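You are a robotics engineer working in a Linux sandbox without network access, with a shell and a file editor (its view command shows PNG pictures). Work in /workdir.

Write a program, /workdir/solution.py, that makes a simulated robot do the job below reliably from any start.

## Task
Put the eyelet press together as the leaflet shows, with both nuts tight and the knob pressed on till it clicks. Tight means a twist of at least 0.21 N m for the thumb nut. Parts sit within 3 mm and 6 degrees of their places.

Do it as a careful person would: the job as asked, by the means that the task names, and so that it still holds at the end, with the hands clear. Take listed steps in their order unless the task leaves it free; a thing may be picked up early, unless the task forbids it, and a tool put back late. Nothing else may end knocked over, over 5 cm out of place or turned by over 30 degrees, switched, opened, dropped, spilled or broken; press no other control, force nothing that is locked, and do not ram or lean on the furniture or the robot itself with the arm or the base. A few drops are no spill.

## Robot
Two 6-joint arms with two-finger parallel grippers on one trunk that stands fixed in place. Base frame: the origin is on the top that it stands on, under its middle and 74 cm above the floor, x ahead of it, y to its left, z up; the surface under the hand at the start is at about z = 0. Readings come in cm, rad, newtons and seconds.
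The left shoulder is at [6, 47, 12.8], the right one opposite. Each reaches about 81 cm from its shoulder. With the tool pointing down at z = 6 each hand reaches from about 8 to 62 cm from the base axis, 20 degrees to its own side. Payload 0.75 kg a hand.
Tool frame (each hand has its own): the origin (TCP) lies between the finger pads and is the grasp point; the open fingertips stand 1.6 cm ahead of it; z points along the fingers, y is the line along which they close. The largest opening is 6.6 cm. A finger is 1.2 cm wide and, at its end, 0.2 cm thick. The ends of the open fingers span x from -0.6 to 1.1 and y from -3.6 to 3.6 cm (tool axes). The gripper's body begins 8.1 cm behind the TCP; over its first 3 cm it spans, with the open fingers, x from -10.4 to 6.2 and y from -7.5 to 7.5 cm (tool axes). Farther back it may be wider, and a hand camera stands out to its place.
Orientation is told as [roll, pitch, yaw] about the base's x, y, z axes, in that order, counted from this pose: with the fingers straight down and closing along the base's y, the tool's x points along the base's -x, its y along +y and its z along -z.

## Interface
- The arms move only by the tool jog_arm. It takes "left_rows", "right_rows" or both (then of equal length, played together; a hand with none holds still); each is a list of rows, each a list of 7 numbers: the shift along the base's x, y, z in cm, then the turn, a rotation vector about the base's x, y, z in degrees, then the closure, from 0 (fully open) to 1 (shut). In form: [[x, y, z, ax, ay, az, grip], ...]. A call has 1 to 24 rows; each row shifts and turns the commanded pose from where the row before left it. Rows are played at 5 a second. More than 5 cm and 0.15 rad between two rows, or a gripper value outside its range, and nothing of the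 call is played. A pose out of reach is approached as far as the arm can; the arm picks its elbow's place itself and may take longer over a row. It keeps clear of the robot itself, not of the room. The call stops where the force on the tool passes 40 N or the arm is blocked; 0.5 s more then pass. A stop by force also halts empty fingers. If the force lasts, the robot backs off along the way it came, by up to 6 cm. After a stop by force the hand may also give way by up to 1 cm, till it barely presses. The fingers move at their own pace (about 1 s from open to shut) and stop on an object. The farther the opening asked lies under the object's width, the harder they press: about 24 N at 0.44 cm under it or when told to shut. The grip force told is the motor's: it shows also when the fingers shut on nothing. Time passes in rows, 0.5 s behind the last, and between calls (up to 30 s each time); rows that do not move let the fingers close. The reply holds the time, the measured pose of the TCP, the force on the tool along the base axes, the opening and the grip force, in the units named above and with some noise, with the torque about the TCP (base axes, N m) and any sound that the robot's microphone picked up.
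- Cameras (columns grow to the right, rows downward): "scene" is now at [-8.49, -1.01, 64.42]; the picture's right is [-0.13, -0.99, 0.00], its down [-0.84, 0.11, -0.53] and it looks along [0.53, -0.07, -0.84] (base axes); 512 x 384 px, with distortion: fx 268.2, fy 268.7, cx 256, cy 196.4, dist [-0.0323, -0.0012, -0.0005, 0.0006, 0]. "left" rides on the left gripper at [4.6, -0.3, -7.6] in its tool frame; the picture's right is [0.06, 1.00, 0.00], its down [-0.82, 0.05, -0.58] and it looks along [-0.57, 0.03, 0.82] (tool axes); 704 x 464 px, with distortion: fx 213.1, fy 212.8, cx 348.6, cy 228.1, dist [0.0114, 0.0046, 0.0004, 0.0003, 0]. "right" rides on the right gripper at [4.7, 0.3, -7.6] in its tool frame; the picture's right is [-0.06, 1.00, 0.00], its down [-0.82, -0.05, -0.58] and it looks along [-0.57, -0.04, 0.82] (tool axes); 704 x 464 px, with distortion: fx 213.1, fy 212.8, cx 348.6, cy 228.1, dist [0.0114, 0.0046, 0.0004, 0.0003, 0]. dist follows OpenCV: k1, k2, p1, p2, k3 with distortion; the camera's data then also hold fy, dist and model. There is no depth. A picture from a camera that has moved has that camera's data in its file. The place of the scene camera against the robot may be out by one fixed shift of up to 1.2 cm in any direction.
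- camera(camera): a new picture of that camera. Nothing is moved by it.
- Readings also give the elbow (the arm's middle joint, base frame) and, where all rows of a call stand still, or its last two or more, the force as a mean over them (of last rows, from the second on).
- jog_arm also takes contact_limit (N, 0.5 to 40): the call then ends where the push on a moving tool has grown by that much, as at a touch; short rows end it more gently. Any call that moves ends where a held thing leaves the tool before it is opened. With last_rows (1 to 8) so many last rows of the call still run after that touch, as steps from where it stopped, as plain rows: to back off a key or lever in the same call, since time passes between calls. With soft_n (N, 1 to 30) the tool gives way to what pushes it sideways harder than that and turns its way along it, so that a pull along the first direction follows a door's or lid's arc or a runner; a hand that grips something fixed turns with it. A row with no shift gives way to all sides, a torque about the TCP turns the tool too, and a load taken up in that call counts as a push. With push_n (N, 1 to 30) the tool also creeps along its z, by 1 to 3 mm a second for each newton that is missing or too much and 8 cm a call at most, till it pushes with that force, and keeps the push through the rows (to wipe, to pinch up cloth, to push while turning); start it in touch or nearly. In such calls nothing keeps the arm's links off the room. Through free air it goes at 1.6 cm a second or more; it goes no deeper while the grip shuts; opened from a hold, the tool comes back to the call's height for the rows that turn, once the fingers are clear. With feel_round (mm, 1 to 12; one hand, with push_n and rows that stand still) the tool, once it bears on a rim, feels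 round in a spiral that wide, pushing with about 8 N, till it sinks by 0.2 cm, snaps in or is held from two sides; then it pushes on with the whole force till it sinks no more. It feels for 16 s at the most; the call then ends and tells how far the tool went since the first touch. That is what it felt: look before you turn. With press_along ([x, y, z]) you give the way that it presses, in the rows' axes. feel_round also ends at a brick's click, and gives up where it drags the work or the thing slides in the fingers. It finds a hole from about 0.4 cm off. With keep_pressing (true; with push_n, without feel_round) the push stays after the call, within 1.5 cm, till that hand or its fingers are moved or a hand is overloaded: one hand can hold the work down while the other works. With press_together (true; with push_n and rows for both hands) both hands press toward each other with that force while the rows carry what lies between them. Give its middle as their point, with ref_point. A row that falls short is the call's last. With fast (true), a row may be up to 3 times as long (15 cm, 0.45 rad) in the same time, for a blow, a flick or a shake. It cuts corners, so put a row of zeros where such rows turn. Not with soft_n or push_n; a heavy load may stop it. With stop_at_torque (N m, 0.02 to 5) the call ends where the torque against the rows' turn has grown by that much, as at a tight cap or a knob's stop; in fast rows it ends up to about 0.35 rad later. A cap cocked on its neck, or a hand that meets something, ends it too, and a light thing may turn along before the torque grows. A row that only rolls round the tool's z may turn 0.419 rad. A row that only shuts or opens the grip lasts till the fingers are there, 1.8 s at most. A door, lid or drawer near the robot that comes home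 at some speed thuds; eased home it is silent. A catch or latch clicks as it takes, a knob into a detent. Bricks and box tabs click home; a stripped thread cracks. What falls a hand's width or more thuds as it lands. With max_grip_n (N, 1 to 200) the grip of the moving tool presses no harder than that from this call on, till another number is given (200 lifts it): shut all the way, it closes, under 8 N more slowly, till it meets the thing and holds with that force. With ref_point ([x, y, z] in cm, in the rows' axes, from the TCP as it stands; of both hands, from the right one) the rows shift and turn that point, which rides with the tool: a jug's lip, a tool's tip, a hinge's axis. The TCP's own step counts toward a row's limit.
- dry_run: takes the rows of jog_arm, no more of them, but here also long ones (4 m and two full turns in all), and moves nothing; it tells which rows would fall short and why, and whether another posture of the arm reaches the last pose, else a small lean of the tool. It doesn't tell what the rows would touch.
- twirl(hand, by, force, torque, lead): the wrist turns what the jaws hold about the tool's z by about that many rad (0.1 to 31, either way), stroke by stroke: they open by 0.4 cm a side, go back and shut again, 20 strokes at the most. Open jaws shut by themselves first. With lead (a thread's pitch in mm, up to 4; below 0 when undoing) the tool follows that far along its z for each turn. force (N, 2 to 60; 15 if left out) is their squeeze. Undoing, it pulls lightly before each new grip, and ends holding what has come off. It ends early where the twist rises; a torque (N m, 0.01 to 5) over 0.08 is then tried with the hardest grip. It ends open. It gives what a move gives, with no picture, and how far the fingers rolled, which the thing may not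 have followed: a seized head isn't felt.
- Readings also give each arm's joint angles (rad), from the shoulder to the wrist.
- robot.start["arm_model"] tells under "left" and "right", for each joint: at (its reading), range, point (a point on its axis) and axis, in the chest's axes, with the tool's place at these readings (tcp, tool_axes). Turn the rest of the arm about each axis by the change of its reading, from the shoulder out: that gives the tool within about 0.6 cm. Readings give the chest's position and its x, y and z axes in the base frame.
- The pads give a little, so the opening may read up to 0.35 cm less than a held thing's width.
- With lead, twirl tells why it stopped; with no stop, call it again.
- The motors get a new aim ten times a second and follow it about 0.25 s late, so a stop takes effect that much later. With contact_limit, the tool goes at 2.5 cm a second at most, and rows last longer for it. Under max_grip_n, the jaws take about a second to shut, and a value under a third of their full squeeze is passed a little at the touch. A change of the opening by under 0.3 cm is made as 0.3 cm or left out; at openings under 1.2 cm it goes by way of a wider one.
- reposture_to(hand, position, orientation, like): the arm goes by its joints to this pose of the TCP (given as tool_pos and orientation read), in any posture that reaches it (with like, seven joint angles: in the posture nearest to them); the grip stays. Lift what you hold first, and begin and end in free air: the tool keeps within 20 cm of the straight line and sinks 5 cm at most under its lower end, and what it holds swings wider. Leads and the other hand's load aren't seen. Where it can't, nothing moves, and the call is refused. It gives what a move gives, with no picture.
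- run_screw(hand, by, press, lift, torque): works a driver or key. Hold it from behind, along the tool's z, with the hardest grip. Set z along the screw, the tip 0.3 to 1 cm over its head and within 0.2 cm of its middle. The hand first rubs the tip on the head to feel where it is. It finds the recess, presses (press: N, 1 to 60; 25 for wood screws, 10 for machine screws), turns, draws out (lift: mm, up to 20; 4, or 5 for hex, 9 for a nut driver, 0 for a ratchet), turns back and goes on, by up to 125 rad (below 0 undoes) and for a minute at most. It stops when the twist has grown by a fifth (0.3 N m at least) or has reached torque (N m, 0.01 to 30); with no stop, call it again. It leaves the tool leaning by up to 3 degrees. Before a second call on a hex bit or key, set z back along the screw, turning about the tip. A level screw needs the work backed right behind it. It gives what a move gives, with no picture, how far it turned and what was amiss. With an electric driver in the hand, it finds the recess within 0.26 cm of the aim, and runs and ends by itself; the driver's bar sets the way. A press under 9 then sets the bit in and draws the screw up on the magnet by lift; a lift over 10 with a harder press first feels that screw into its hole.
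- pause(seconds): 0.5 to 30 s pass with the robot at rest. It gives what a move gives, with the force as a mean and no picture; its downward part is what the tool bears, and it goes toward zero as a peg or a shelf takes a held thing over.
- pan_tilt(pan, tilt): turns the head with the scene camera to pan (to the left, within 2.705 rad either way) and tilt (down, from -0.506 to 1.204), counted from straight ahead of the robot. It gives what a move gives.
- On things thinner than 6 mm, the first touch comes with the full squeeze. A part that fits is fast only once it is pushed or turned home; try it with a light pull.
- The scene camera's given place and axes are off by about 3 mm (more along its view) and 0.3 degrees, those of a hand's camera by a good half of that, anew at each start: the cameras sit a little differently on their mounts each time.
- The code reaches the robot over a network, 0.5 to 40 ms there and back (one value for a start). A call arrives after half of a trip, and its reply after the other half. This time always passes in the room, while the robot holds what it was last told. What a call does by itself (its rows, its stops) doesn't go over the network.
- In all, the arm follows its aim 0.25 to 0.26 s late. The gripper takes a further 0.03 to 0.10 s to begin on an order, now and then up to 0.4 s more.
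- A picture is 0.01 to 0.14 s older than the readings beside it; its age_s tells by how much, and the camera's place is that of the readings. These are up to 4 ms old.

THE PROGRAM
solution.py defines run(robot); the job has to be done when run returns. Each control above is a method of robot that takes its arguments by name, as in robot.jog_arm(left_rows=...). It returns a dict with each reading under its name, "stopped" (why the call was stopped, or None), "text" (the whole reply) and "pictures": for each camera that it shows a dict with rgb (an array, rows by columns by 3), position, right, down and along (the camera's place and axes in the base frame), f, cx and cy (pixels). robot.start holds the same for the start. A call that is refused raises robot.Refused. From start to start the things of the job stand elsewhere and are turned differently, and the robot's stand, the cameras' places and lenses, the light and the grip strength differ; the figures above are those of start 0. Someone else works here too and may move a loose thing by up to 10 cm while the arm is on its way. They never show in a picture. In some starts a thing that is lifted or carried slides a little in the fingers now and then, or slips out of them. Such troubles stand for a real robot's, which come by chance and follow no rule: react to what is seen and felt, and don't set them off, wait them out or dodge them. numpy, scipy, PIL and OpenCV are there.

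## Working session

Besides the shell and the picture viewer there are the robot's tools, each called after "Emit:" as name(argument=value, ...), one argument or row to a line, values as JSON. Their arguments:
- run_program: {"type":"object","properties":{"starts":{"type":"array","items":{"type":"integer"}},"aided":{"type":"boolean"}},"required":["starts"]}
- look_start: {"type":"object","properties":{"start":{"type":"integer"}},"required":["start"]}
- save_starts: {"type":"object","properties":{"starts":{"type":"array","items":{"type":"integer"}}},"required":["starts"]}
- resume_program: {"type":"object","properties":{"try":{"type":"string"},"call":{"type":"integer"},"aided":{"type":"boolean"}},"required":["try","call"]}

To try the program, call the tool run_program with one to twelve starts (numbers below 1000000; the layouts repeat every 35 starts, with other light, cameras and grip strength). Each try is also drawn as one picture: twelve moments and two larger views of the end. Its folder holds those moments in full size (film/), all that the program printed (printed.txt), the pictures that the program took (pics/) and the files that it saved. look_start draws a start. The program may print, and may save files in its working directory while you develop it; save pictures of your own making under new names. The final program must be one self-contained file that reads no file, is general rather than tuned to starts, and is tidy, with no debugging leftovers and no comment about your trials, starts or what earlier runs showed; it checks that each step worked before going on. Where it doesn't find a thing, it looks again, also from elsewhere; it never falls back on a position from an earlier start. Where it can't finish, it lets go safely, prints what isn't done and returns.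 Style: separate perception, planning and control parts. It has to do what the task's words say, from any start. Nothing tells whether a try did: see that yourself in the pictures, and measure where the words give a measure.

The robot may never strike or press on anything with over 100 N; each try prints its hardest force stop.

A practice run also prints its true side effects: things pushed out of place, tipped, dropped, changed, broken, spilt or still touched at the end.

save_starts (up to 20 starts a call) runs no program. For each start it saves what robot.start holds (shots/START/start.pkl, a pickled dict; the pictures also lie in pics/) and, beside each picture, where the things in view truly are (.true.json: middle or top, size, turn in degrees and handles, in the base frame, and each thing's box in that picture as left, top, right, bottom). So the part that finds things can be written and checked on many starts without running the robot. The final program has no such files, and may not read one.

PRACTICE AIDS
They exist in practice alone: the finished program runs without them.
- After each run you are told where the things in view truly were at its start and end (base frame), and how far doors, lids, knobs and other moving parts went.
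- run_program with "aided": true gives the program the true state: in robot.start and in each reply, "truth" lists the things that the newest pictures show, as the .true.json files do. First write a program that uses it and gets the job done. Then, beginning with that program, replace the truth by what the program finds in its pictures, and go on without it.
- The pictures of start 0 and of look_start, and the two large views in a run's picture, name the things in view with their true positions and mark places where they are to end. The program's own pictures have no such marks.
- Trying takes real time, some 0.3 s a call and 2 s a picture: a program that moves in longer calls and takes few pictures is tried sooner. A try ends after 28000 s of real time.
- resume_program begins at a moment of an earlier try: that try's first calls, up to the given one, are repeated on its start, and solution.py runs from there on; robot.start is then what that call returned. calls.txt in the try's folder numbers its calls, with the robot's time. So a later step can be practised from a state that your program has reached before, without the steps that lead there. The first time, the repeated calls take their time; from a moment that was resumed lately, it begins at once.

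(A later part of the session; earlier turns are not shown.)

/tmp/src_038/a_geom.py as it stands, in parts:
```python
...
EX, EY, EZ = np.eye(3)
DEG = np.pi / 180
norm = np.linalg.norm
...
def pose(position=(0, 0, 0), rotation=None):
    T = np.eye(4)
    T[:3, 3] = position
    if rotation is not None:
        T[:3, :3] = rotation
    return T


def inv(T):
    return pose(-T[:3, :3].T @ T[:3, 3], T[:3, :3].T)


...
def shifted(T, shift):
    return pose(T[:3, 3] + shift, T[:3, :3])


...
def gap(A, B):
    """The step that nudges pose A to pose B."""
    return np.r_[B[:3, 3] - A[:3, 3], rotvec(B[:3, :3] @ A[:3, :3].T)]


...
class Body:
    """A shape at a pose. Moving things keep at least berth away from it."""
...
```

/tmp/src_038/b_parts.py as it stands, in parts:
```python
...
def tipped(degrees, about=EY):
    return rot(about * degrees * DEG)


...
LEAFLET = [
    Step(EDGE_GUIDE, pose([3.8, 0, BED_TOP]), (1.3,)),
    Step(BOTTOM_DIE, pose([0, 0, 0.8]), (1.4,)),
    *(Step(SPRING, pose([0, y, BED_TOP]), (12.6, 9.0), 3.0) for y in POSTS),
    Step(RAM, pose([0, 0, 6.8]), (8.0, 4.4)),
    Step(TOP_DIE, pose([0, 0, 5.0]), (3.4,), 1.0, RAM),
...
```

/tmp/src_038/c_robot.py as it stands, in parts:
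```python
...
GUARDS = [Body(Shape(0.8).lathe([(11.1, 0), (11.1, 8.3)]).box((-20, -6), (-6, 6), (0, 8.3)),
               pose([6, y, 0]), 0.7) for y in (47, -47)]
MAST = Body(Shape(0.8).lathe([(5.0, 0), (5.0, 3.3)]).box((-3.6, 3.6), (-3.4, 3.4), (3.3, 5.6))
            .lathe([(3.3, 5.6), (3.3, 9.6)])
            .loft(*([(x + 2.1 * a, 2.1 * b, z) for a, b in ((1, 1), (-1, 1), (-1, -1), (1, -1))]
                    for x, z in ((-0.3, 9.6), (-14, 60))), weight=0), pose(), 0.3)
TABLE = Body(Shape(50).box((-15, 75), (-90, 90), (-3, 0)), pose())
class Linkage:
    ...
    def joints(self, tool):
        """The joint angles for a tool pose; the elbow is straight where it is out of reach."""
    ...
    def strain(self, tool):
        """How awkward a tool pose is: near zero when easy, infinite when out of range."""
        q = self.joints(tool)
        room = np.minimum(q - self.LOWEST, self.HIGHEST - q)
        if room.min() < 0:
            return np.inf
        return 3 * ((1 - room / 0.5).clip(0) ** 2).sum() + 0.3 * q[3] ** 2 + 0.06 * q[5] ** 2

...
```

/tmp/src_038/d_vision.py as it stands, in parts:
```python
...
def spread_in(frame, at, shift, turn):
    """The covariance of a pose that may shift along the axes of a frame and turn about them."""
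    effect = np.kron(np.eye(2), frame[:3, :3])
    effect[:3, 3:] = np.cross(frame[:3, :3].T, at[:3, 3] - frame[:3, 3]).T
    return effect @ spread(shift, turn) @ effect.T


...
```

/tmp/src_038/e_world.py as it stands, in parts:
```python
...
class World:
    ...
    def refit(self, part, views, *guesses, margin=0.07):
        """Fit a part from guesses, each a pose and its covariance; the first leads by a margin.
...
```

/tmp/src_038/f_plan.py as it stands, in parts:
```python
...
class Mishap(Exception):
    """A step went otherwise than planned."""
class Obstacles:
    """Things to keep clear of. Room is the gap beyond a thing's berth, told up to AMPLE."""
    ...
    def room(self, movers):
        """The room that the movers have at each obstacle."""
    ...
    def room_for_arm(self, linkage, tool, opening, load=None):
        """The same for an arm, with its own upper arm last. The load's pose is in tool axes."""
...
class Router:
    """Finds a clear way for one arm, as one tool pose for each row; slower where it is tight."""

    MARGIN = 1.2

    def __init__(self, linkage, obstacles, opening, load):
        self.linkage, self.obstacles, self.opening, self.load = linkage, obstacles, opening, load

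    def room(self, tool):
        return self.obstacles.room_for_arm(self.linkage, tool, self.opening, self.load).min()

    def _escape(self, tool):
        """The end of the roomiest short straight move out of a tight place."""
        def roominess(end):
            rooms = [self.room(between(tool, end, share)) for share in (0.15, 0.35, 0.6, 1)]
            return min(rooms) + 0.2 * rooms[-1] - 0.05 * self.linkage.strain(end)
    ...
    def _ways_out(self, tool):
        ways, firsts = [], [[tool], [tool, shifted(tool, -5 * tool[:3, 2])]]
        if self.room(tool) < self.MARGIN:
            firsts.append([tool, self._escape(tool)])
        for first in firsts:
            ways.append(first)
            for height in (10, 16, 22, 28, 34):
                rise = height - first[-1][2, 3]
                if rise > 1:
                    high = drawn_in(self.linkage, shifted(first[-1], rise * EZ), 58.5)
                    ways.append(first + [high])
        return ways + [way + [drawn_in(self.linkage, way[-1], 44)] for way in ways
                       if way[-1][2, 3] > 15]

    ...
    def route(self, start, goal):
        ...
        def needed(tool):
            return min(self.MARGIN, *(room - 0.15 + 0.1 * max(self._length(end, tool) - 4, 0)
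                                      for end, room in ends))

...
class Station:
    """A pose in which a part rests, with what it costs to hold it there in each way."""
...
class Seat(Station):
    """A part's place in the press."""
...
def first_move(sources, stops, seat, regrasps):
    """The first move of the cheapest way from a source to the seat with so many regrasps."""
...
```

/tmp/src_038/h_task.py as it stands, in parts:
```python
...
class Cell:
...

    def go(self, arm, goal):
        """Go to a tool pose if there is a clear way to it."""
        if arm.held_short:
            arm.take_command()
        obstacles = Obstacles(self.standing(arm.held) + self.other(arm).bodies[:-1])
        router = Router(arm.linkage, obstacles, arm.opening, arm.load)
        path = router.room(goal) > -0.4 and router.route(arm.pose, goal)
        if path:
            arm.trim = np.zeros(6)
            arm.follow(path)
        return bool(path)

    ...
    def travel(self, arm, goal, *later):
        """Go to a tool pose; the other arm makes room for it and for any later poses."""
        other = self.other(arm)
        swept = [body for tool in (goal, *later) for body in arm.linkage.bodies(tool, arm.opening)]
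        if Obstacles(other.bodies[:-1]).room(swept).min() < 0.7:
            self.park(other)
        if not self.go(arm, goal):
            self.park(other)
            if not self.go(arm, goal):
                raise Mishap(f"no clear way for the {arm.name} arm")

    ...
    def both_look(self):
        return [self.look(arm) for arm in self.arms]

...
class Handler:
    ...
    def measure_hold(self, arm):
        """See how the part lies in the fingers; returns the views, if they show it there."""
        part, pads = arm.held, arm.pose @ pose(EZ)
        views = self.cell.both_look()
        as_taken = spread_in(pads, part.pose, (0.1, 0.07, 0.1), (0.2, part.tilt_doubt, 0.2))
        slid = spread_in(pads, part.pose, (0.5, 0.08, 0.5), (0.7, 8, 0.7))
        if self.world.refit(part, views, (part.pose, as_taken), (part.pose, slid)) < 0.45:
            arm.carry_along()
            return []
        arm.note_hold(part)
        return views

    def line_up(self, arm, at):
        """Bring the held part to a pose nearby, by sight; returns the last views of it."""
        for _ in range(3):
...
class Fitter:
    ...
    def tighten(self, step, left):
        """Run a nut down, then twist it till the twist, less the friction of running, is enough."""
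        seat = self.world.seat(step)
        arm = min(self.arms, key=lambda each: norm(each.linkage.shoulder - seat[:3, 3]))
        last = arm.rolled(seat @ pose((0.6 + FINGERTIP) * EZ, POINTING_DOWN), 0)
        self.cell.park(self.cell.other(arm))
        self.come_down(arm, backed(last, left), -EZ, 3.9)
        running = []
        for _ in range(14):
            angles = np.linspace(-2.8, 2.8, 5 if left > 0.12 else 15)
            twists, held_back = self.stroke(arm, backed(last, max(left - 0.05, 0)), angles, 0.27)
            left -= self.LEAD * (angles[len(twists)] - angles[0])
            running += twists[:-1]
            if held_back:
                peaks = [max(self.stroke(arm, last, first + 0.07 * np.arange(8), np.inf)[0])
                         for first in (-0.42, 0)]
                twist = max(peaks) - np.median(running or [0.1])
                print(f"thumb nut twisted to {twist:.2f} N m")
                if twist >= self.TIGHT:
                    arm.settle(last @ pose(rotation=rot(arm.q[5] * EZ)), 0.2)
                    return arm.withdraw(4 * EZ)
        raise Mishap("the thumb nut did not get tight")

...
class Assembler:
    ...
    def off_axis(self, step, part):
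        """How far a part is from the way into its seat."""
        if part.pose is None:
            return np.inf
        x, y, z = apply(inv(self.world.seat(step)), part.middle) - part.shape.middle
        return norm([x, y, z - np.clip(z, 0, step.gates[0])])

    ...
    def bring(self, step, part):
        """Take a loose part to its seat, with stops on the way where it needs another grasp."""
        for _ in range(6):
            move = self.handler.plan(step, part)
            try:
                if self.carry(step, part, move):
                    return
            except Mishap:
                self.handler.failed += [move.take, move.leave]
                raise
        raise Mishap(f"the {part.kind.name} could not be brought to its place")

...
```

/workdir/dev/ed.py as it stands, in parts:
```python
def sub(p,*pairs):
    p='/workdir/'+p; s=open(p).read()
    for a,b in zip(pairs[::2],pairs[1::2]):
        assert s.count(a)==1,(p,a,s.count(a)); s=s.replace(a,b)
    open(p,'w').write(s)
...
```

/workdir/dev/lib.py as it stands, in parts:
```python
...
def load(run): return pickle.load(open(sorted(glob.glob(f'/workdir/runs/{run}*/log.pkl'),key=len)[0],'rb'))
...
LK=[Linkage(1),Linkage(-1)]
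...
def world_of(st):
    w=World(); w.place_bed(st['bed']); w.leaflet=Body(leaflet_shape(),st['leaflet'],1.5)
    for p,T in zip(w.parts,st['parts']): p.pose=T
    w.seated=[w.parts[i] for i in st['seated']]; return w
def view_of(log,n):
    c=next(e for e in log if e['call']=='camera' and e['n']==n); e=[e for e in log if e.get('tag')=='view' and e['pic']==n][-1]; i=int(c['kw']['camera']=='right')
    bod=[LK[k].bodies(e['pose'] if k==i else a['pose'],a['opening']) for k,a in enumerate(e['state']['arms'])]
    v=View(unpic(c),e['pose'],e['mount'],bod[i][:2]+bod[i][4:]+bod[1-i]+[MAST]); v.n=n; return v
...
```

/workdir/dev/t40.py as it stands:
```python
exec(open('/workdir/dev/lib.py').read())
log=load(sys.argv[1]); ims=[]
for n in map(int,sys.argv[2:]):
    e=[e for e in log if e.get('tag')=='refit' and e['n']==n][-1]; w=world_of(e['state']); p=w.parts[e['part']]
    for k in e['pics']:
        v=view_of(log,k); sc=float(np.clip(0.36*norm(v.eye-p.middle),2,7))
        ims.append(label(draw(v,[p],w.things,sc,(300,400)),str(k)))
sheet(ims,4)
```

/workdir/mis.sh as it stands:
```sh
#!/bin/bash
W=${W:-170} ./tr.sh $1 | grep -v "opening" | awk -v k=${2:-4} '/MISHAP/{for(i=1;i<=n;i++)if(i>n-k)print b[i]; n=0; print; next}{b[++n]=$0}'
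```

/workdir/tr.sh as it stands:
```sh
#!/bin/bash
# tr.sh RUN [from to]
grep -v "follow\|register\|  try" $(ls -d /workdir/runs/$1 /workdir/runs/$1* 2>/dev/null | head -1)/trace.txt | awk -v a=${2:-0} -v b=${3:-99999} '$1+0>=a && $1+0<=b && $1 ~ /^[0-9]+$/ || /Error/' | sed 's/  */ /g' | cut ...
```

```bash
cd /workdir && cat dev/lib.py; W=170 ./mis.sh 038_start162 6; echo ------; W=170 ./mis.sh 038_start168 6
```

```text
import glob,pickle,json,time,sys,os
for _f in sorted(glob.glob('/workdir/src/[a-y]_*.py')): exec(compile(open(_f).read(),_f,'exec'))
from PIL import Image
from scipy.spatial.transform import Rotation as Rot
np.set_printoptions(precision=2,suppress=True,linewidth=200)
def tp(r,h): return pose(r[h+'_tool_pos'],Rot.from_euler('xyz',r[h+'_orientation']).as_matrix()@POINTING_DOWN)
def draw(view,bodies,scenery=(),sc=2,crop=None,at=None,flip=True):
    im=cv2.resize(view.rgb,None,fx=sc,fy=sc,interpolation=cv2.INTER_CUBIC)
    for k,b in enumerate(bodies):
        o=Outline(view,[b],list(bodies)+list(scenery),max(1.5,6/sc))
        if not len(o): continue
        for p in (o.in_picture()[0]+0.5)*sc-0.5: cv2.circle(im,(int(round(p[0])),int(round(p[1]))),1 if sc>1.6 else 0,(255,0,255) if k==0 else (0,255,0),-1)
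    if crop:
        c=view.project(bodies[0].middle if at is None else at)*sc; im=cv2.getRectSubPix(im,crop,(float(c[0]),float(c[1])))
    return np.ascontiguousarray(im[::-1,::-1]) if flip and view.size[0]==704 else im
def label(im,t):
    im=np.ascontiguousarray(im); cv2.putText(im,t,(3,14),0,.5,(0,0,0),3); cv2.putText(im,t,(3,14),0,.5,(255,255,0),1); return im
def sheet(ims,cols,name='a'):
    h=max(i.shape[0] for i in ims); w=max(i.shape[1] for i in ims); M=np.zeros((h*((len(ims)+cols-1)//cols),w*min(cols,len(ims)),3),np.uint8)
    for k,i in enumerate(ims): M[h*(k//cols):h*(k//cols)+i.shape[0],w*(k%cols):w*(k%cols)+i.shape[1]]=i
    Image.fromarray(M).save(f'/workdir/view/{name}.png')
def load(run): return pickle.load(open(sorted(glob.glob(f'/workdir/runs/{run}*/log.pkl'),key=len)[0],'rb'))
def unpic(e):
    p=dict(next(iter(e['r']['pictures'].values()))); p['rgb']=cv2.imdecode(p['rgb'],-1); return p
KINDS={k.name:k for k in (EDGE_GUIDE,BOTTOM_DIE,SPRING,RAM,TOP_DIE,HEAD,NUT,PLUNGER,LEVER,PIN,KNOB)}
LK=[Linkage(1),Linkage(-1)]
def survey_set(d):
    log=pickle.load(open(d+'/log.pkl','rb')); s=int(d.split('start')[1]); views=[]
    for e in log:
        if e['call']=='camera': last=e
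        if e.get('tag')=='bed': B=e['pose']; sc=unpic(last)
        if e.get('tag')=='view':
            i=int(e['arm']=='right'); bod=[LK[k].bodies(*e['arms'][k]) for k in (0,1)]
            v=View(unpic(last),e['pose'],e['mount'],bod[i][:2]+bod[i][4:]+bod[1-i]+[MAST]); v.name=e['arm']; views.append(v)
    th=json.load(open(f'/workdir/shots/{s%35}/pics/000_scene.true.json'))['things']; bd=[t for t in th if t['name']=='bottom die'][0]['centre']; W=B@inv(pose([bd[0]-3,bd[1]-16,.9]))
    truth=[(KINDS[t['name']],apply(W,t['centre']),t['tilt'],t['yaw']) for t in th if t['name'] in KINDS]
    return s,B,sc,views,truth
SURVEYS=sorted(glob.glob('/workdir/runs/01[56]_*'))
def unpic(e):
    p=dict(next(iter(e['r']['pictures'].values()))); p['rgb']=cv2.imdecode(p['rgb'],-1)
    if p.get('jpg'): p['rgb']=np.ascontiguousarray(p['rgb'][...,::-1])
    return p
def world_of(st):
    w=World(); w.place_bed(st['bed']); w.leaflet=Body(leaflet_shape(),st['leaflet'],1.5)
    for p,T in zip(w.parts,st['parts']): p.pose=T
    w.seated=[w.parts[i] for i in st['seated']]; return w
def view_of(log,n):
    c=next(e for e in log if e['call']=='camera' and e['n']==n); e=[e for e in log if e.get('tag')=='view' and e['pic']==n][-1]; i=int(c['kw']['camera']=='right')
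    bod=[LK[k].bodies(e['pose'] if k==i else a['pose'],a['opening']) for k,a in enumerate(e['state']['arms'])]
    v=View(unpic(c),e['pose'],e['mount'],bod[i][:2]+bod[i][4:]+bod[1-i]+[MAST]); v.n=n; return v
def best_q(r,h):
    L=LK[h=='right']; T=tp(r,h); q=np.delete(r[h+'_joint angles'],2)*([-1,1,1,-1,1,-1] if h=='left' else 1); J=L.jacobian(q); W=np.r_[np.full(3,1/.007),np.full(9,1/.0006)]
    A=np.vstack([J,np.eye(6)])*W[:,None]; b=np.r_[gap(L.tool(q),T),np.zeros(6)]*W; d=np.linalg.lstsq(A,b,rcond=None)[0]; best_q.res=b-A@d; return q+d
def plot(series,name='a',H=220,Wd=1000,sc=None):
    im=np.full((H*len(series),Wd,3),255,np.uint8)
    for k,S in enumerate(series):
        lo,hi=min(np.min(s) for s in S),max(np.max(s) for s in S); cv2.putText(im,'%.1f .. %.1f'%(lo,hi),(3,k*H+14),0,.45,(0,0,0)); cv2.line(im,(0,k*H),(Wd,k*H),(0,0,0)); Y=lambda v:k*H+H-8-(v-lo)/(hi-lo+1e-9)*(H-16)
        if lo<0<hi: cv2.line(im,(0,int(Y(0))),(Wd,int(Y(0))),(190,190,190))
        for v,c in zip(S,((255,0,0),(0,0,255),(0,160,0),(200,0,200),(0,180,180))):
            P=np.c_[10+np.arange(len(v))*(Wd-20)/len(v),Y(np.array(v))].astype(np.int32); cv2.polylines(im,[P],False,c,1,cv2.LINE_AA)
            for p in P: cv2.circle(im,tuple(p),2,c,-1)
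    sheet([im],1,name)
def motion(run,h):
    log=load(run); C=tp(log[0]['r'],h); out=[]
    for e in log:
        if e['call']=='jog_arm' and h+'_rows' in e['kw']:
            Cs=[]
            for r in e['kw'][h+'_rows']: C=nudged(C,np.r_[r[:3],np.array(r[3:6])*DEG]); Cs.append(C)
            out.append((Cs,best_q(e['r'],h),best_q.res,e))
        if e['call']=='reposture_to' and e['kw']['hand']==h:
            C=tp({h+'_tool_pos':e['kw']['position'],h+'_orientation':e['kw']['orientation']},h); out.append(([C],best_q(e['r'],h),best_q.res,e))
    return out
43 refit edge guide [ 0.1 -0.8 -0.3 mm 0.0 0.0 0.1] 1.05 at [-79.9 345.2 -0.0 mm 0.0 -0.0 37.2] [43]
44 > dry_run every row is in reach
46 refit edge guide [ -0.1 -0.0 -0.1 mm -0.0 -0.0 0.0] 1.05 at [-80.0 345.2 -0.1 mm 0.0 -0.0 37.2] [46]
47 aim 3,-7,4 | 0.1 -0.0 0.3 F 0.2 -1.4 1.8
49 slide 1,-3,106 -2,5,-1 | 0.1 -0.0 0.1 F -0.7 -1.8 1.3
55 refit edge guide [ 0.7 -0.1 -1.9 mm 0.1 0.0 -0.1] 0.35 at [ 48.6 3.8 55.4 mm 0.3 -0.7 0.8] [54, 55]
56 !! MISHAP the edge guide has moved in the fingers
62 refit edge guide [ -0.6 -9.2 -2.6 mm -4.5 -0.1 -1.4] 0.56 at [112.7 39.1 22.8 mm -6.0 -0.8 -2.4] [61, 62]
65 refit edge guide [ -0.0 -0.2 1.5 mm -0.2 -0.0 -0.1] 0.46 at [118.5 53.3 21.4 mm -1.5 -0.8 -0.5] [64, 65]
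67 !! MISHAP something is in the way of the left hand
67 aim -18,-49,89 | -0.6 -0.6 -0.5 F -0.1 -3.0 8.8
75 refit edge guide [ -0.1 0.3 4.6 mm -0.1 -22.1 1.5] 0.72 at [119.7 140.4 19.0 mm 17.1 -17.2 -87.3] [74, 75]
75 !! MISHAP the edge guide is held awkwardly
234 refit ram bar [ 0.1 -0.2 0.1 mm 0.1 -0.0 0.1] 1.03 at [135.3 250.0 0.1 mm 0.1 -0.0 -0.0] [234]
235 > dry_run every row is in reach
237 refit ram bar [ -0.0 0.1 0.1 mm 0.0 -0.0 0.0] 1.02 at [135.3 250.1 0.2 mm 0.1 -0.1 0.0] [237]
238 aim 1,-5,-16 | 0.2 0.3 -0.4 F 0.3 -1.0 1.7
240 slide 13,-4,94 12,-1,5 | -0.1 -0.2 0.2 F 0.3 0.5 0.7
243 > jog_arm stopped in row 5 (left hand): the held thing left the tool; the commanded pose is now the measured one
243 !! MISHAP stopped in row 5 (left hand): the held thing left the tool; the commanded pose is now the measured one
------
70 plan L 1.1749999999999998 | [20.1 24.6 3.1] lean 20 az 0 q5 -94 | [33.4 -9. 5.3] lean 20 az -90 q5 32 Seat 5.1s
73 refit edge guide [ 0.3 -0.7 0.0 mm -0.0 0.0 0.0] 1.06 at [-104.0 323.7 0.1 mm 0.0 0.0 89.9] [73]
74 > dry_run every row is in reach
76 refit edge guide [ -0.2 -0.3 0.4 mm -0.0 0.1 -0.1] 1.06 at [-104.1 323.4 0.5 mm 0.0 0.1 89.8] [76]
77 aim -6,5,1 | 0.1 -0.0 0.1 F -1.2 -0.1 2.1
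79 slide -4,1,108 3,1,-2 | 0.1 -0.1 0.1 F -0.1 -0.2 1.5
81 !! MISHAP no clear way for the left arm
```

```bash
cd /workdir && python3 dev/t40.py 038_start162 55 62 65 75; cat > dev/t44.py <<'EOF'
exec(open('/workdir/dev/lib.py').read())
log=load('038_start162')
for n in (55,62,65):
    e=[e for e in log if e.get('tag')=='refit' and e['n']==n][-1]; w=world_of(e['state']); p=w.parts[e['part']]
    views=[view_of(log,k) for k in e['pics']]
    a=[a for a in e['state']['arms'] if a['held'] is not None][0]
    pads=a['pose']@pose(EZ); T=e['before']
    for sh,tu in ((0.5,8),(0.8,15),(1.0,20),(1.0,30)):
        t=time.time()
        l=w.refit(p,views,(T,spread_in(pads,T,(sh,0.08,sh),(0.7,tu,0.7))))
        print(n,sh,tu,'%.2f'%l,gap(T,p.pose)*np.r_[1,1,1,57,57,57],'%.1f'%(time.time()-t))
    for ang in (-40,-20,20,40):
        T2=pads@pose(rotation=tipped(ang))@inv(pads)@T
        l=w.refit(p,views,(T2,spread_in(pads,T2,(0.5,0.08,0.5),(0.7,8,0.7))))
        print(n,'ang',ang,'%.2f'%l,gap(T,p.pose)*np.r_[1,1,1,57,57,57])
EOF
python3 dev/t44.py
```

```text
55 0.5 8 0.54 [  0.09  -0.76  -0.9  -24.13   0.62   1.64] 0.1
55 0.8 15 0.53 [  0.09  -0.7   -1.04 -26.16   0.52   1.43] 0.0
55 1.0 20 0.49 [  0.06  -0.71  -0.93 -24.38   0.33   1.03] 0.0
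55 1.0 30 0.53 [  0.08  -0.63  -0.99 -24.57   0.56   1.57] 0.0
55 ang -40 0.90 [  0.01  -0.88   0.17 -46.43  -0.82  -0.78]
55 ang -20 0.70 [  0.01  -1.18   0.42 -45.05  -0.78  -0.73]
55 ang 20 0.39 [ 0.   -0.18 -1.18 10.68  0.26 -0.22]
55 ang 40 0.31 [ 0.01 -0.27 -0.94 28.36  0.43 -0.39]
62 0.5 8 0.53 [-0.04 -0.96 -0.22 -5.07  0.1  -1.28] 0.1
62 0.8 15 0.53 [-0.11 -1.63 -0.94 -6.69  0.08 -1.19] 0.0
62 1.0 20 0.47 [ -0.08  -0.78  -1.25 -13.46  -0.01  -0.87] 0.0
62 1.0 30 0.56 [ -0.06  -1.04  -0.48 -14.99   0.15  -0.8 ] 0.0
62 ang -40 0.96 [ -0.02  -0.75   0.18 -39.23   1.13   0.32]
62 ang -20 0.99 [ -0.03  -0.74   0.2  -39.56   1.34   0.23]
62 ang 20 0.50 [-0.04 -1.16  0.17  9.18 -0.11 -1.9 ]
62 ang 40 0.29 [ 0.03  0.02 -1.18 33.22 -0.86 -0.48]
65 0.5 8 0.53 [ -0.02  -0.31  -0.51 -16.74   0.15   0.73] 0.1
65 0.8 15 0.47 [-0.06 -0.9  -0.61  7.49  0.3  -0.41] 0.0
65 1.0 20 0.50 [-0.05 -0.8  -0.59  5.65  0.32 -0.34] 0.0
65 1.0 30 0.51 [ -0.01  -0.19  -0.33 -10.85   0.01   0.46] 0.0
65 ang -40 0.95 [  0.04   0.15   0.48 -35.02   0.21   1.63]
65 ang -20 0.97 [  0.03   0.15   0.47 -34.95   0.54   1.52]
65 ang 20 0.46 [-0.07  0.47 -1.39 13.24  0.23 -0.69]
65 ang 40 0.34 [-0.01 -0.26 -1.22 30.48  0.74  0.4 ]
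```

View /workdir/view/a.png

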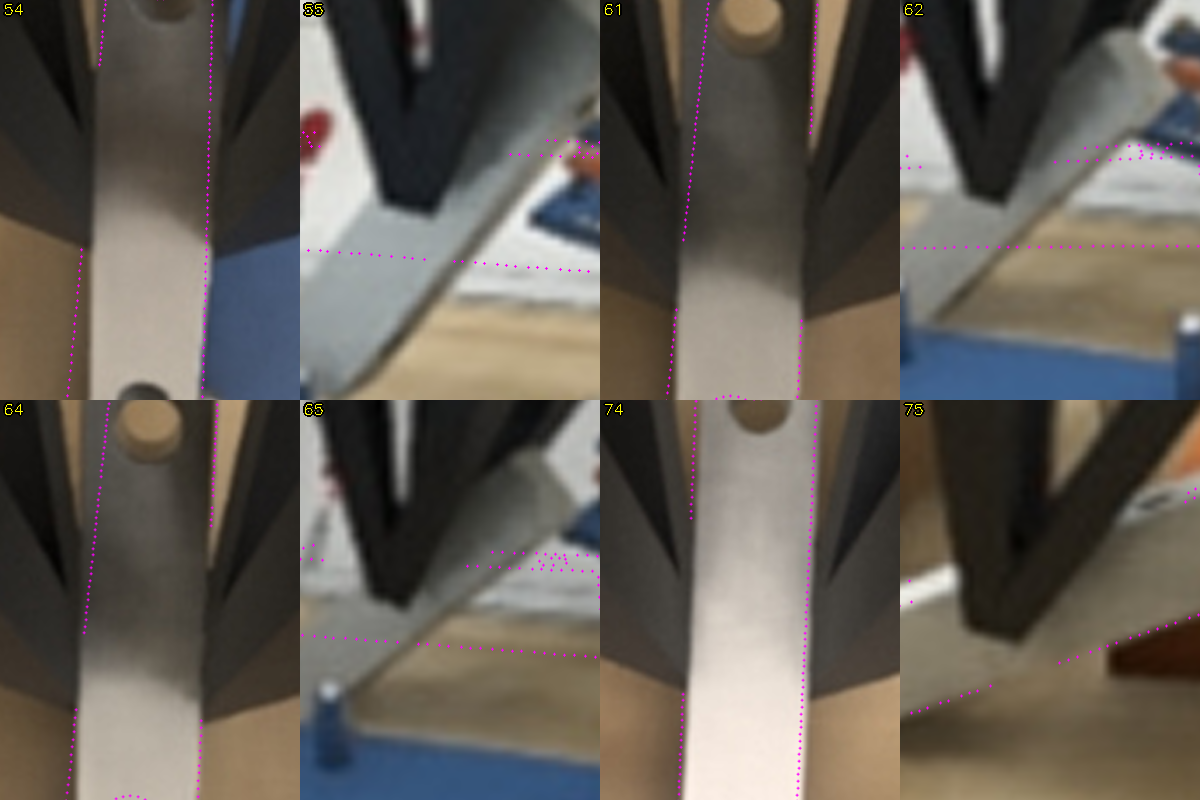

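```bash
cd /workdir && cat > dev/t45.py <<'EOF'
exec(open('/workdir/dev/lib.py').read())
tot=0
for d in sorted(glob.glob('runs/03[5678]_*')):
    log=load(d[5:])
    for e in [e for e in log if e.get('tag')=='refit' and e['part'] is not None]:
        arms=[a for a in e['state']['arms'] if a['held'] is not None and a['held']==e['part']]
        if not arms or len(e['pics'])!=2: continue
        w=world_of(e['state']); p=w.parts[e['part']]
        views=[view_of(log,k) for k in e['pics']]
        pads=arms[0]['pose']@pose(EZ); T=e['before']
        near=spread_in(pads,T,(0.1,0.07,0.1),(0.2,0.35,0.2))
        sw=[pads@pose(rotation=tipped(a))@inv(pads)@T for a in (0,-20,20,-40,40)]
        slid=[(at,spread_in(pads,at,(0.5,0.08,0.5),(0.7,8,0.7))) for at in sw]
        l=w.refit(p,views,(T,near),slid[0]); T1=p.pose; tot+=1
        if l<0.75:
            l2=w.refit(p,views,(T1,near),*slid[1:],margin=0.15)
            print(d[5:],e['n'],p.kind.name,'%.2f -> %.2f'%(l,l2),'%.0f %.0f'%(norm(gap(T,T1)[3:])/DEG,norm(gap(T,p.pose)[3:])/DEG),flush=True)
print(tot)
EOF
timeout 560 python3 dev/t45.py
```

```text
035_start101 115 return spring 0.72 -> 0.72 0 0
035_start101 202 return spring 0.69 -> 0.67 0 0
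035_start78 157 return spring 0.62 -> 0.65 0 0
035_start78 172 return spring 0.69 -> 0.69 0 0
035_start96 114 return spring 0.74 -> 0.77 0 0
035_start96 159 return spring 0.72 -> 0.72 0 0Traceback (most recent call last):
  File "/workdir/dev/t45.py", line 4, in <module>
    log=load(d[5:])
  File "<string>", line 22, in load
IndexError: list index out of range
```

```bash
cd /workdir && W=200 ./tr.sh 038_start168 70 135 | head -60; grep -n "^8[0-9] " runs/038_start168/trace.txt | cut -c1-200
```

```text
70 INVENTORY 29 views 99s gui:99 die:111 spr:119 spr:90/90 bar:101 die:106 hea:96 nut:105/14 nut:101 plu:97 lev:102 pin:101/117 kno:104
70 STEP 0 edge guide real 725
70 plan L 1.1749999999999998 | [20.1 24.6 3.1] lean 20 az 0 q5 -94 | [33.4 -9. 5.3] lean 20 az -90 q5 32 Seat 5.1s
71 opening left 2.50 -> 2.54
73 refit edge guide [ 0.3 -0.7 0.0 mm -0.0 0.0 0.0] 1.06 at [-104.0 323.7 0.1 mm 0.0 0.0 89.9] [73]
74 > dry_run every row is in reach
76 refit edge guide [ -0.2 -0.3 0.4 mm -0.0 0.1 -0.1] 1.06 at [-104.1 323.4 0.5 mm 0.0 0.1 89.8] [76]
77 aim -6,5,1 | 0.1 -0.0 0.1 F -1.2 -0.1 2.1
79 slide -4,1,108 3,1,-2 | 0.1 -0.1 0.1 F -0.1 -0.2 1.5
80 opening left 0.00 -> 1.28
81 !! MISHAP no clear way for the left arm
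88 refit edge guide [ -0.1 -0.0 0.4 mm -0.0 -0.0 0.1] 0.92 at [122.4 141.6 15.1 mm 0.2 -0.3 44.9] [87, 88]
90 aim 1,5,8 | -0.0 -0.0 0.0 F -0.2 0.2 2.0
92 slide -0,9,26 -1,5,17 | 0.1 0.1 0.1 F -1.0 1.5 3.9
93 opening left 2.13 -> 2.08
96 refit edge guide [ -0.1 0.1 -0.5 mm -0.1 -0.1 -0.1] 1.03 at [119.9 140.5 -0.3 mm -0.0 -0.1 44.6] [95, 96]
96 plan L 1.1749999999999998 | [42.3 5.5 3.1] lean 20 az -45 q5 -6 | [33.4 -9. 5.3] lean 20 az -90 q5 32 Seat 0.5s
97 opening left 2.50 -> 2.48
99 refit edge guide [ -0.2 -0.1 0.1 mm -0.0 -0.0 0.0] 1.05 at [119.7 140.4 -0.2 mm -0.1 -0.1 44.6] [99]
100 > dry_run every row is in reach
102 refit edge guide [ 0.0 -0.1 0.1 mm -0.1 -0.1 -0.1] 1.04 at [119.7 140.3 -0.1 mm -0.2 -0.1 44.5] [102]
103 aim 8,9,6 | -0.0 0.1 0.3 F -3.3 4.0 0.2
105 slide 9,8,114 5,6,-0 | 0.3 -0.2 -0.2 F -2.9 4.4 0.7
106 opening left 0.00 -> 1.28
112 refit edge guide [ -0.1 0.6 0.3 mm 0.1 0.0 -0.1] 0.89 at [ 34.8 1.0 51.9 mm 0.5 0.1 -0.4] [111, 112]
114 aim 1,4,8 | -0.0 -0.1 -0.1 F 0.7 -1.2 1.7
115 slide 4,1,6 | -0.1 -0.1 -0.1 F 0.0 -1.6 1.3
116 slide -1,-1,-13 | -0.1 0.1 0.0 F 1.5 -1.1 1.1
117 slide -0,-3,5 | -0.2 -0.0 0.0 F -0.5 1.6 4.7
118 opening left 2.13 -> 2.08
121 refit edge guide [ 0.2 0.5 0.4 mm 0.1 -0.3 0.0] 1.02 at [ 38.2 0.2 22.1 mm -0.1 -0.3 0.0] [120, 121]
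121 STEP 1 bottom die real 823
121 plan R 0.5 | [32.3 8. 7. ] lean 20 az 51 q5 17 | [29.3 -7.8 5.2] lean 20 az 0 q5 79 Seat 1.3s
122 opening right 3.90 -> 3.90
125 refit bottom die [ -0.4 0.0 0.1 mm 0.1 -0.0 -0.0] 0.83 at [ 29.7 160.0 26.6 mm 0.0 0.0 -0.0] [125]
126 > dry_run every row is in reach
128 refit bottom die [ 0.1 -0.1 0.1 mm 0.1 -0.0 -0.0] 0.80 at [ 29.8 159.9 26.7 mm 0.1 -0.0 0.0] [128]
129 aim -4,3,1 | 0.1 -0.1 -0.0 F -2.9 -5.8 -0.5
131 slide -4,-7,96 -3,-12,-7 | -0.4 0.2 -0.0 F -2.4 -6.4 -0.9
132 opening right 0.00 -> 2.67
135 opening left 6.60 -> 6.60
85:80     opening left 0.00 -> 1.28
86:81        follow left 4 [  0.1   0.8  -0.1 mm -0.0 -0.0  0.1]
87:81 !! MISHAP no clear way for the left arm
88:84        follow left 4 [ -0.3   0.5  -0.2 mm  0.1  0.1  0.1]
89:85        follow left 13 [  2.1   1.6   1.2 mm  0.1 -0.2  0.3]
90:86        follow right 14 [ -1.9   0.7  -0.2 mm -0.3 -0.0  0.4]
91:87       register [  0.7  -0.3  -0.1 mm  0.0 -0.0  0.0] 0.81 120
92:88       register [  0.1  -0.2  -0.4 mm -0.1  0.1  0.2] 0.83 340
93:88         try [ -0.1  -0.0   0.4 mm -0.0 -0.0  0.1] 0.81
94:88         try [ -0.0   0.0   0.4 mm  0.2 -0.2  0.1] 0.80
95:88      refit edge guide [ -0.1  -0.0   0.4 mm -0.0 -0.0  0.1] 0.92 at [122.4 141.6  15.1 mm  0.2 -0.3 44.9] [87, 88]
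96:89        follow left 2 [ -0.1  -0.2  -0.1 mm -0.1 -0.1 -0.0]
```

```bash
cd /workdir && sed -i "s#glob.glob('runs/03\[5678\]_\*')#glob.glob('runs/03[78]_*')#" dev/t45.py && (timeout 570 python3 dev/t45.py > /tmp/t45.txt 2>&1 &) ; cat > dev/t46.py <<'EOF'
exec(open('/workdir/dev/lib.py').read())
log=load('038_start168')
e=[e for e in log if e.get('tag')=='refit' and e['n']==76][-1]; st=e['state']; w=world_of(st); w.leaflet.berth=0.8; p=w.parts[0]
bodies=[b for b in [TABLE,MAST,*GUARDS,w.surroundings,*w.things] if b is not p]
ob=Obstacles(bodies); hands=[(LK[0],ob),(LK[1],ob)]
seat=Seat(LEAFLET[0],w.seat(LEAFLET[0]),hands)
m=first_move([Station(p.kind,p.pose,hands)],[],seat,0)
print(m.hand,m.take[:3,3],m.leave[:3,3])
load_=Body(p.shape,inv(m.take)@p.pose)
other=LK[1].bodies(st['arms'][1]['pose'],6.6)[:-1]
R=Router(LK[0],Obstacles(bodies+other),1.28,load_)
A=shifted(m.take,1.5*EZ); B=shifted(m.leave,3.3*EZ)
names=['table','mast','g0','g1','surr','bed','board','leaflet']+[q.kind.name for q in w.parts[1:]]+['o']*5+['own']
def who(T):
    r=R.obstacles.room_for_arm(LK[0],T,1.28,load_); return '%s %.2f'%(names[r.argmin()],r.min())
print(who(A),who(B),LK[0].joints(A),LK[0].joints(B))
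t=time.time(); r=R.route(A,B); print(r and len(r),time.time()-t)
for end in (A,B):
    for way in R._ways_out(end):
        print([ (T[:3,3].round(1).tolist(),who(T),'%.1f'%LK[0].strain(T)) for T in way[1:]])
    print()
EOF
python3 dev/t46.py | cut -c1-220
```

```text
0 [20.15 24.49  3.13] [33.37 -8.99  5.29]
board 1.39 bed 1.13 [-1.26 -0.15  2.45  0.47  0.79 -1.59] [-1.06  0.84  0.77 -0.17  1.23  0.53]
None 1.4206008911132812
[]
[([20.2, 24.5, 10.0], 'table 3.00', '0.2')]
[([20.2, 24.5, 16.0], 'table 3.00', '0.2')]
[([20.2, 24.5, 22.0], 'table 3.00', '0.1')]
[([20.2, 24.5, 28.0], 'table 3.00', '0.1')]
[([20.2, 24.5, 34.0], 'table 3.00', '0.3')]
[([18.4, 24.5, 9.3], 'table 3.00', '0.2')]
[([18.4, 24.5, 9.3], 'table 3.00', '0.2'), ([18.4, 24.5, 16.0], 'table 3.00', '0.2')]
[([18.4, 24.5, 9.3], 'table 3.00', '0.2'), ([18.4, 24.5, 22.0], 'table 3.00', '0.1')]
[([18.4, 24.5, 9.3], 'table 3.00', '0.2'), ([18.4, 24.5, 28.0], 'table 3.00', '0.1')]
[([18.4, 24.5, 9.3], 'table 3.00', '0.2'), ([18.4, 24.5, 34.0], 'table 3.00', '0.4')]
[([20.2, 24.5, 16.0], 'table 3.00', '0.2'), ([20.2, 24.5, 16.0], 'table 3.00', '0.2')]
[([20.2, 24.5, 22.0], 'table 3.00', '0.1'), ([20.2, 24.5, 22.0], 'table 3.00', '0.1')]
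[([20.2, 24.5, 28.0], 'table 3.00', '0.1'), ([20.2, 24.5, 28.0], 'table 3.00', '0.1')]
[([20.2, 24.5, 34.0], 'table 3.00', '0.3'), ([19.0, 28.0, 34.0], 'table 3.00', '0.4')]
[([18.4, 24.5, 9.3], 'table 3.00', '0.2'), ([18.4, 24.5, 16.0], 'table 3.00', '0.2'), ([18.4, 24.5, 16.0], 'table 3.00', '0.2')]
[([18.4, 24.5, 9.3], 'table 3.00', '0.2'), ([18.4, 24.5, 22.0], 'table 3.00', '0.1'), ([18.4, 24.5, 22.0], 'table 3.00', '0.1')]
[([18.4, 24.5, 9.3], 'table 3.00', '0.2'), ([18.4, 24.5, 28.0], 'table 3.00', '0.1'), ([18.4, 24.5, 28.0], 'table 3.00', '0.1')]
[([18.4, 24.5, 9.3], 'table 3.00', '0.2'), ([18.4, 24.5, 34.0], 'table 3.00', '0.4'), ([17.7, 27.6, 34.0], 'table 3.00', '0.5')]

[]
[([33.4, -9.0, 10.0], 'bed 0.98', '1.3')]
[([32.4, -7.2, 16.0], 'bed 1.56', '1.0')]
[([31.0, -4.7, 22.0], 'table 3.00', '0.9')]
[([29.2, -1.5, 28.0], 'table 3.00', '0.9')]
[([26.8, 2.8, 34.0], 'table 3.00', '1.1')]
[([33.4, -7.3, 13.3], 'bed 1.16', '0.7')]
[([33.4, -7.3, 13.3], 'bed 1.16', '0.7'), ([33.1, -6.8, 16.0], 'bed 1.99', '1.0')]
[([33.4, -7.3, 13.3], 'bed 1.16', '0.7'), ([31.7, -4.4, 22.0], 'table 3.00', '0.9')]
[([33.4, -7.3, 13.3], 'bed 1.16', '0.7'), ([29.8, -1.1, 28.0], 'table 3.00', '0.9')]
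[([33.4, -7.3, 13.3], 'bed 1.16', '0.7'), ([27.4, 3.1, 34.0], 'table 3.00', '1.1')]
[([33.4, -9.0, 13.1], 'bed 2.25', '2.4')]
[([33.4, -9.0, 13.1], 'bed 2.25', '2.4'), ([32.4, -7.2, 16.0], 'bed 1.56', '1.0')]
[([33.4, -9.0, 13.1], 'bed 2.25', '2.4'), ([31.0, -4.7, 22.0], 'table 3.00', '0.9')]
[([33.4, -9.0, 13.1], 'bed 2.25', '2.4'), ([29.2, -1.5, 28.0], 'table 3.00', '0.9')]
[([33.4, -9.0, 13.1], 'bed 2.25', '2.4'), ([26.8, 2.8, 34.0], 'table 3.00', '1.1')]
[([32.4, -7.2, 16.0], 'bed 1.56', '1.0'), ([24.6, 6.8, 16.0], 'table 3.00', '0.0')]
[([31.0, -4.7, 22.0], 'table 3.00', '0.9'), ([22.5, 10.5, 22.0], 'table 3.00', '0.0')]
[([29.2, -1.5, 28.0], 'table 3.00', '0.9'), ([19.6, 15.7, 28.0], 'table 3.00', '0.0')]
[([26.8, 2.8, 34.0], 'table 3.00', '1.1'), ([15.8, 22.7, 34.0], 'table 3.00', '0.0')]
[([33.4, -7.3, 13.3], 'bed 1.16', '0.7'), ([33.1, -6.8, 16.0], 'bed 1.99', '1.0'), ([25.1, 7.1, 16.0], 'table 3.00', '0.0')]
[([33.4, -7.3, 13.3], 'bed 1.16', '0.7'), ([31.7, -4.4, 22.0], 'table 3.00', '0.9'), ([23.0, 10.7, 22.0], 'table 3.00', '0.0')]
[([33.4, -7.3, 13.3], 'bed 1.16', '0.7'), ([29.8, -1.1, 28.0], 'table 3.00', '0.9'), ([20.0, 15.9, 28.0], 'table 3.00', '0.0')]
[([33.4, -7.3, 13.3], 'bed 1.16', '0.7'), ([27.4, 3.1, 34.0], 'table 3.00', '1.1'), ([16.0, 22.8, 34.0], 'table 3.00', '0.0')]
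[([33.4, -9.0, 13.1], 'bed 2.25', '2.4'), ([32.4, -7.2, 16.0], 'bed 1.56', '1.0'), ([24.6, 6.8, 16.0], 'table 3.00', '0.0')]
[([33.4, -9.0, 13.1], 'bed 2.25', '2.4'), ([31.0, -4.7, 22.0], 'table 3.00', '0.9'), ([22.5, 10.5, 22.0], 'table 3.00', '0.0')]
[([33.4, -9.0, 13.1], 'bed 2.25', '2.4'), ([29.2, -1.5, 28.0], 'table 3.00', '0.9'), ([19.6, 15.7, 28.0], 'table 3.00', '0.0')]
[([33.4, -9.0, 13.1], 'bed 2.25', '2.4'), ([26.8, 2.8, 34.0], 'table 3.00', '1.1'), ([15.8, 22.7, 34.0], 'table 3.00', '0.0')]
```

```bash
cd /workdir && cat > /tmp/e.py <<'EOF'
exec(open('/workdir/dev/ed.py').read())
sub('src/f_plan.py',
'''    MARGIN = 1.2

    def __init__(self, linkage, obstacles, opening, load):
        self.linkage, self.obstacles, self.opening, self.load = linkage, obstacles, opening, load
''','''    def __init__(self, linkage, obstacles, opening, load, margin):
        self.linkage, self.obstacles, self.opening, self.load = linkage, obstacles, opening, load
        self.margin = margin
''',
'if self.room(tool) < self.MARGIN:','if self.room(tool) < self.margin:',
'return min(self.MARGIN, *(room','return min(self.margin, *(room')
sub('src/h_task.py',
'    def go(self, arm, goal):','    def go(self, arm, goal, margin=1.2):',
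'arm.opening, arm.load)\n        path','arm.opening, arm.load, margin)\n        path',
'''            if not self.go(arm, goal):
                raise Mishap(f"no clear way''','''            if not (self.go(arm, goal) or self.go(arm, goal, margin=0.6)):
                raise Mishap(f"no clear way''',
'''        part, pads = arm.held, arm.pose @ pose(EZ)
        views = self.cell.both_look()
        as_taken = spread_in(pads, part.pose, (0.1, 0.07, 0.1), (0.2, part.tilt_doubt, 0.2))
        slid = spread_in(pads, part.pose, (0.5, 0.08, 0.5), (0.7, 8, 0.7))
        if self.world.refit(part, views, (part.pose, as_taken), (part.pose, slid)) < 0.45:
''','''        views = self.cell.both_look()
        part, pads = arm.held, arm.pose @ pose(EZ)
        firm = spread_in(pads, part.pose, (0.1, 0.07, 0.1), (0.2, part.tilt_doubt, 0.2))
        swings = [pads @ pose(rotation=tipped(degrees)) @ inv(pads) @ part.pose
                  for degrees in (0, -20, 20, -40, 40)]
        slid, *swung = [(at, spread_in(pads, at, (0.5, 0.08, 0.5), (0.7, 8, 0.7))) for at in swings]
        likeness = self.world.refit(part, views, (part.pose, firm), slid)
        if likeness < 0.7:
            likeness = self.world.refit(part, views, (part.pose, firm), *swung, margin=0.15)
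        if likeness < 0.45:
''',
'''                print(f"thumb nut twisted to {twist:.2f} N m")
                if twist >= self.TIGHT:
''','''                if twist >= self.TIGHT:
                    print(f"thumb nut: tight at {twist:.2f} N m")
''',
'np.clip(z, 0, step.gates[0])','np.clip(z, -0.15, step.gates[0])',
'''        for _ in range(6):
            move = self.handler.plan''','''        for _ in range(9):
            move = self.handler.plan''')
EOF
python3 /tmp/e.py; awk 'length>100' src/*.py; sed -i 's/1.28,load_)$/1.28,load_,0.6)/' dev/t46.py; python3 dev/t46.py | head -3; sleep 200; cat /tmp/t45.txt
```

```text
0 [20.15 24.49  3.13] [33.37 -8.99  5.29]
board 1.39 bed 1.13 [-1.26 -0.15  2.45  0.47  0.79 -1.59] [-1.06  0.84  0.77 -0.17  1.23  0.53]
23 0.3601083755493164
037_start119 104 return spring 0.71 -> 0.71 0 0
037_start120 179 return spring 0.72 -> 0.70 0 0
037_start121 169 return spring 0.75 -> 0.76 0 0
037_start124 715 lever knob 0.65 -> 0.69 0 0
037_start136 116 return spring 0.70 -> 0.69 0 0
037_start136 151 return spring 0.75 -> 0.78 0 0
037_start136 161 return spring 0.74 -> 0.74 0 0
037_start139 159 return spring 0.73 -> 0.82 0 0
037_start139 310 top die 0.70 -> 0.74 0 0
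038_start143 113 return spring 0.74 -> 0.74 0 0
038_start162 55 edge guide 0.54 -> 0.90 24 47
038_start162 62 edge guide 0.53 -> 0.99 5 40
038_start162 65 edge guide 0.53 -> 0.97 17 35
038_start162 75 edge guide 0.74 -> 1.01 22 22
038_start167 150 return spring 0.68 -> 0.68 0 0
038_start168 225 return spring 0.75 -> 0.75 0 0
038_start171 115 return spring 0.71 -> 0.69 0 0
038_start171 152 return spring 0.68 -> 0.67 0 0
444
```

```bash
cd /workdir && cat src/[a-y]_*.py > solution.py && python3 -c "import solution; print('ok')" && cp -r src /tmp/src_039 && grep -n "open(\|pickle\|truth\|trace" solution.py | head; python3 -c "
import random; random.seed(2412); s=random.sample(range(1000,999999),12); print(s,[x%35 for x in s])"
```

```text
ok
481:                   key=lambda T: np.trace(T[:3, :3].T @ target[:3, :3]))
815:        self.outlines = self._trace()
817:    def _trace(self):
853:        self.outlines = self._trace()
[358571, 495473, 17632, 692772, 236667, 763840, 403288, 993325, 489169, 336963, 876892, 670085] [31, 13, 27, 17, 32, 0, 18, 25, 9, 18, 2, 10]
```

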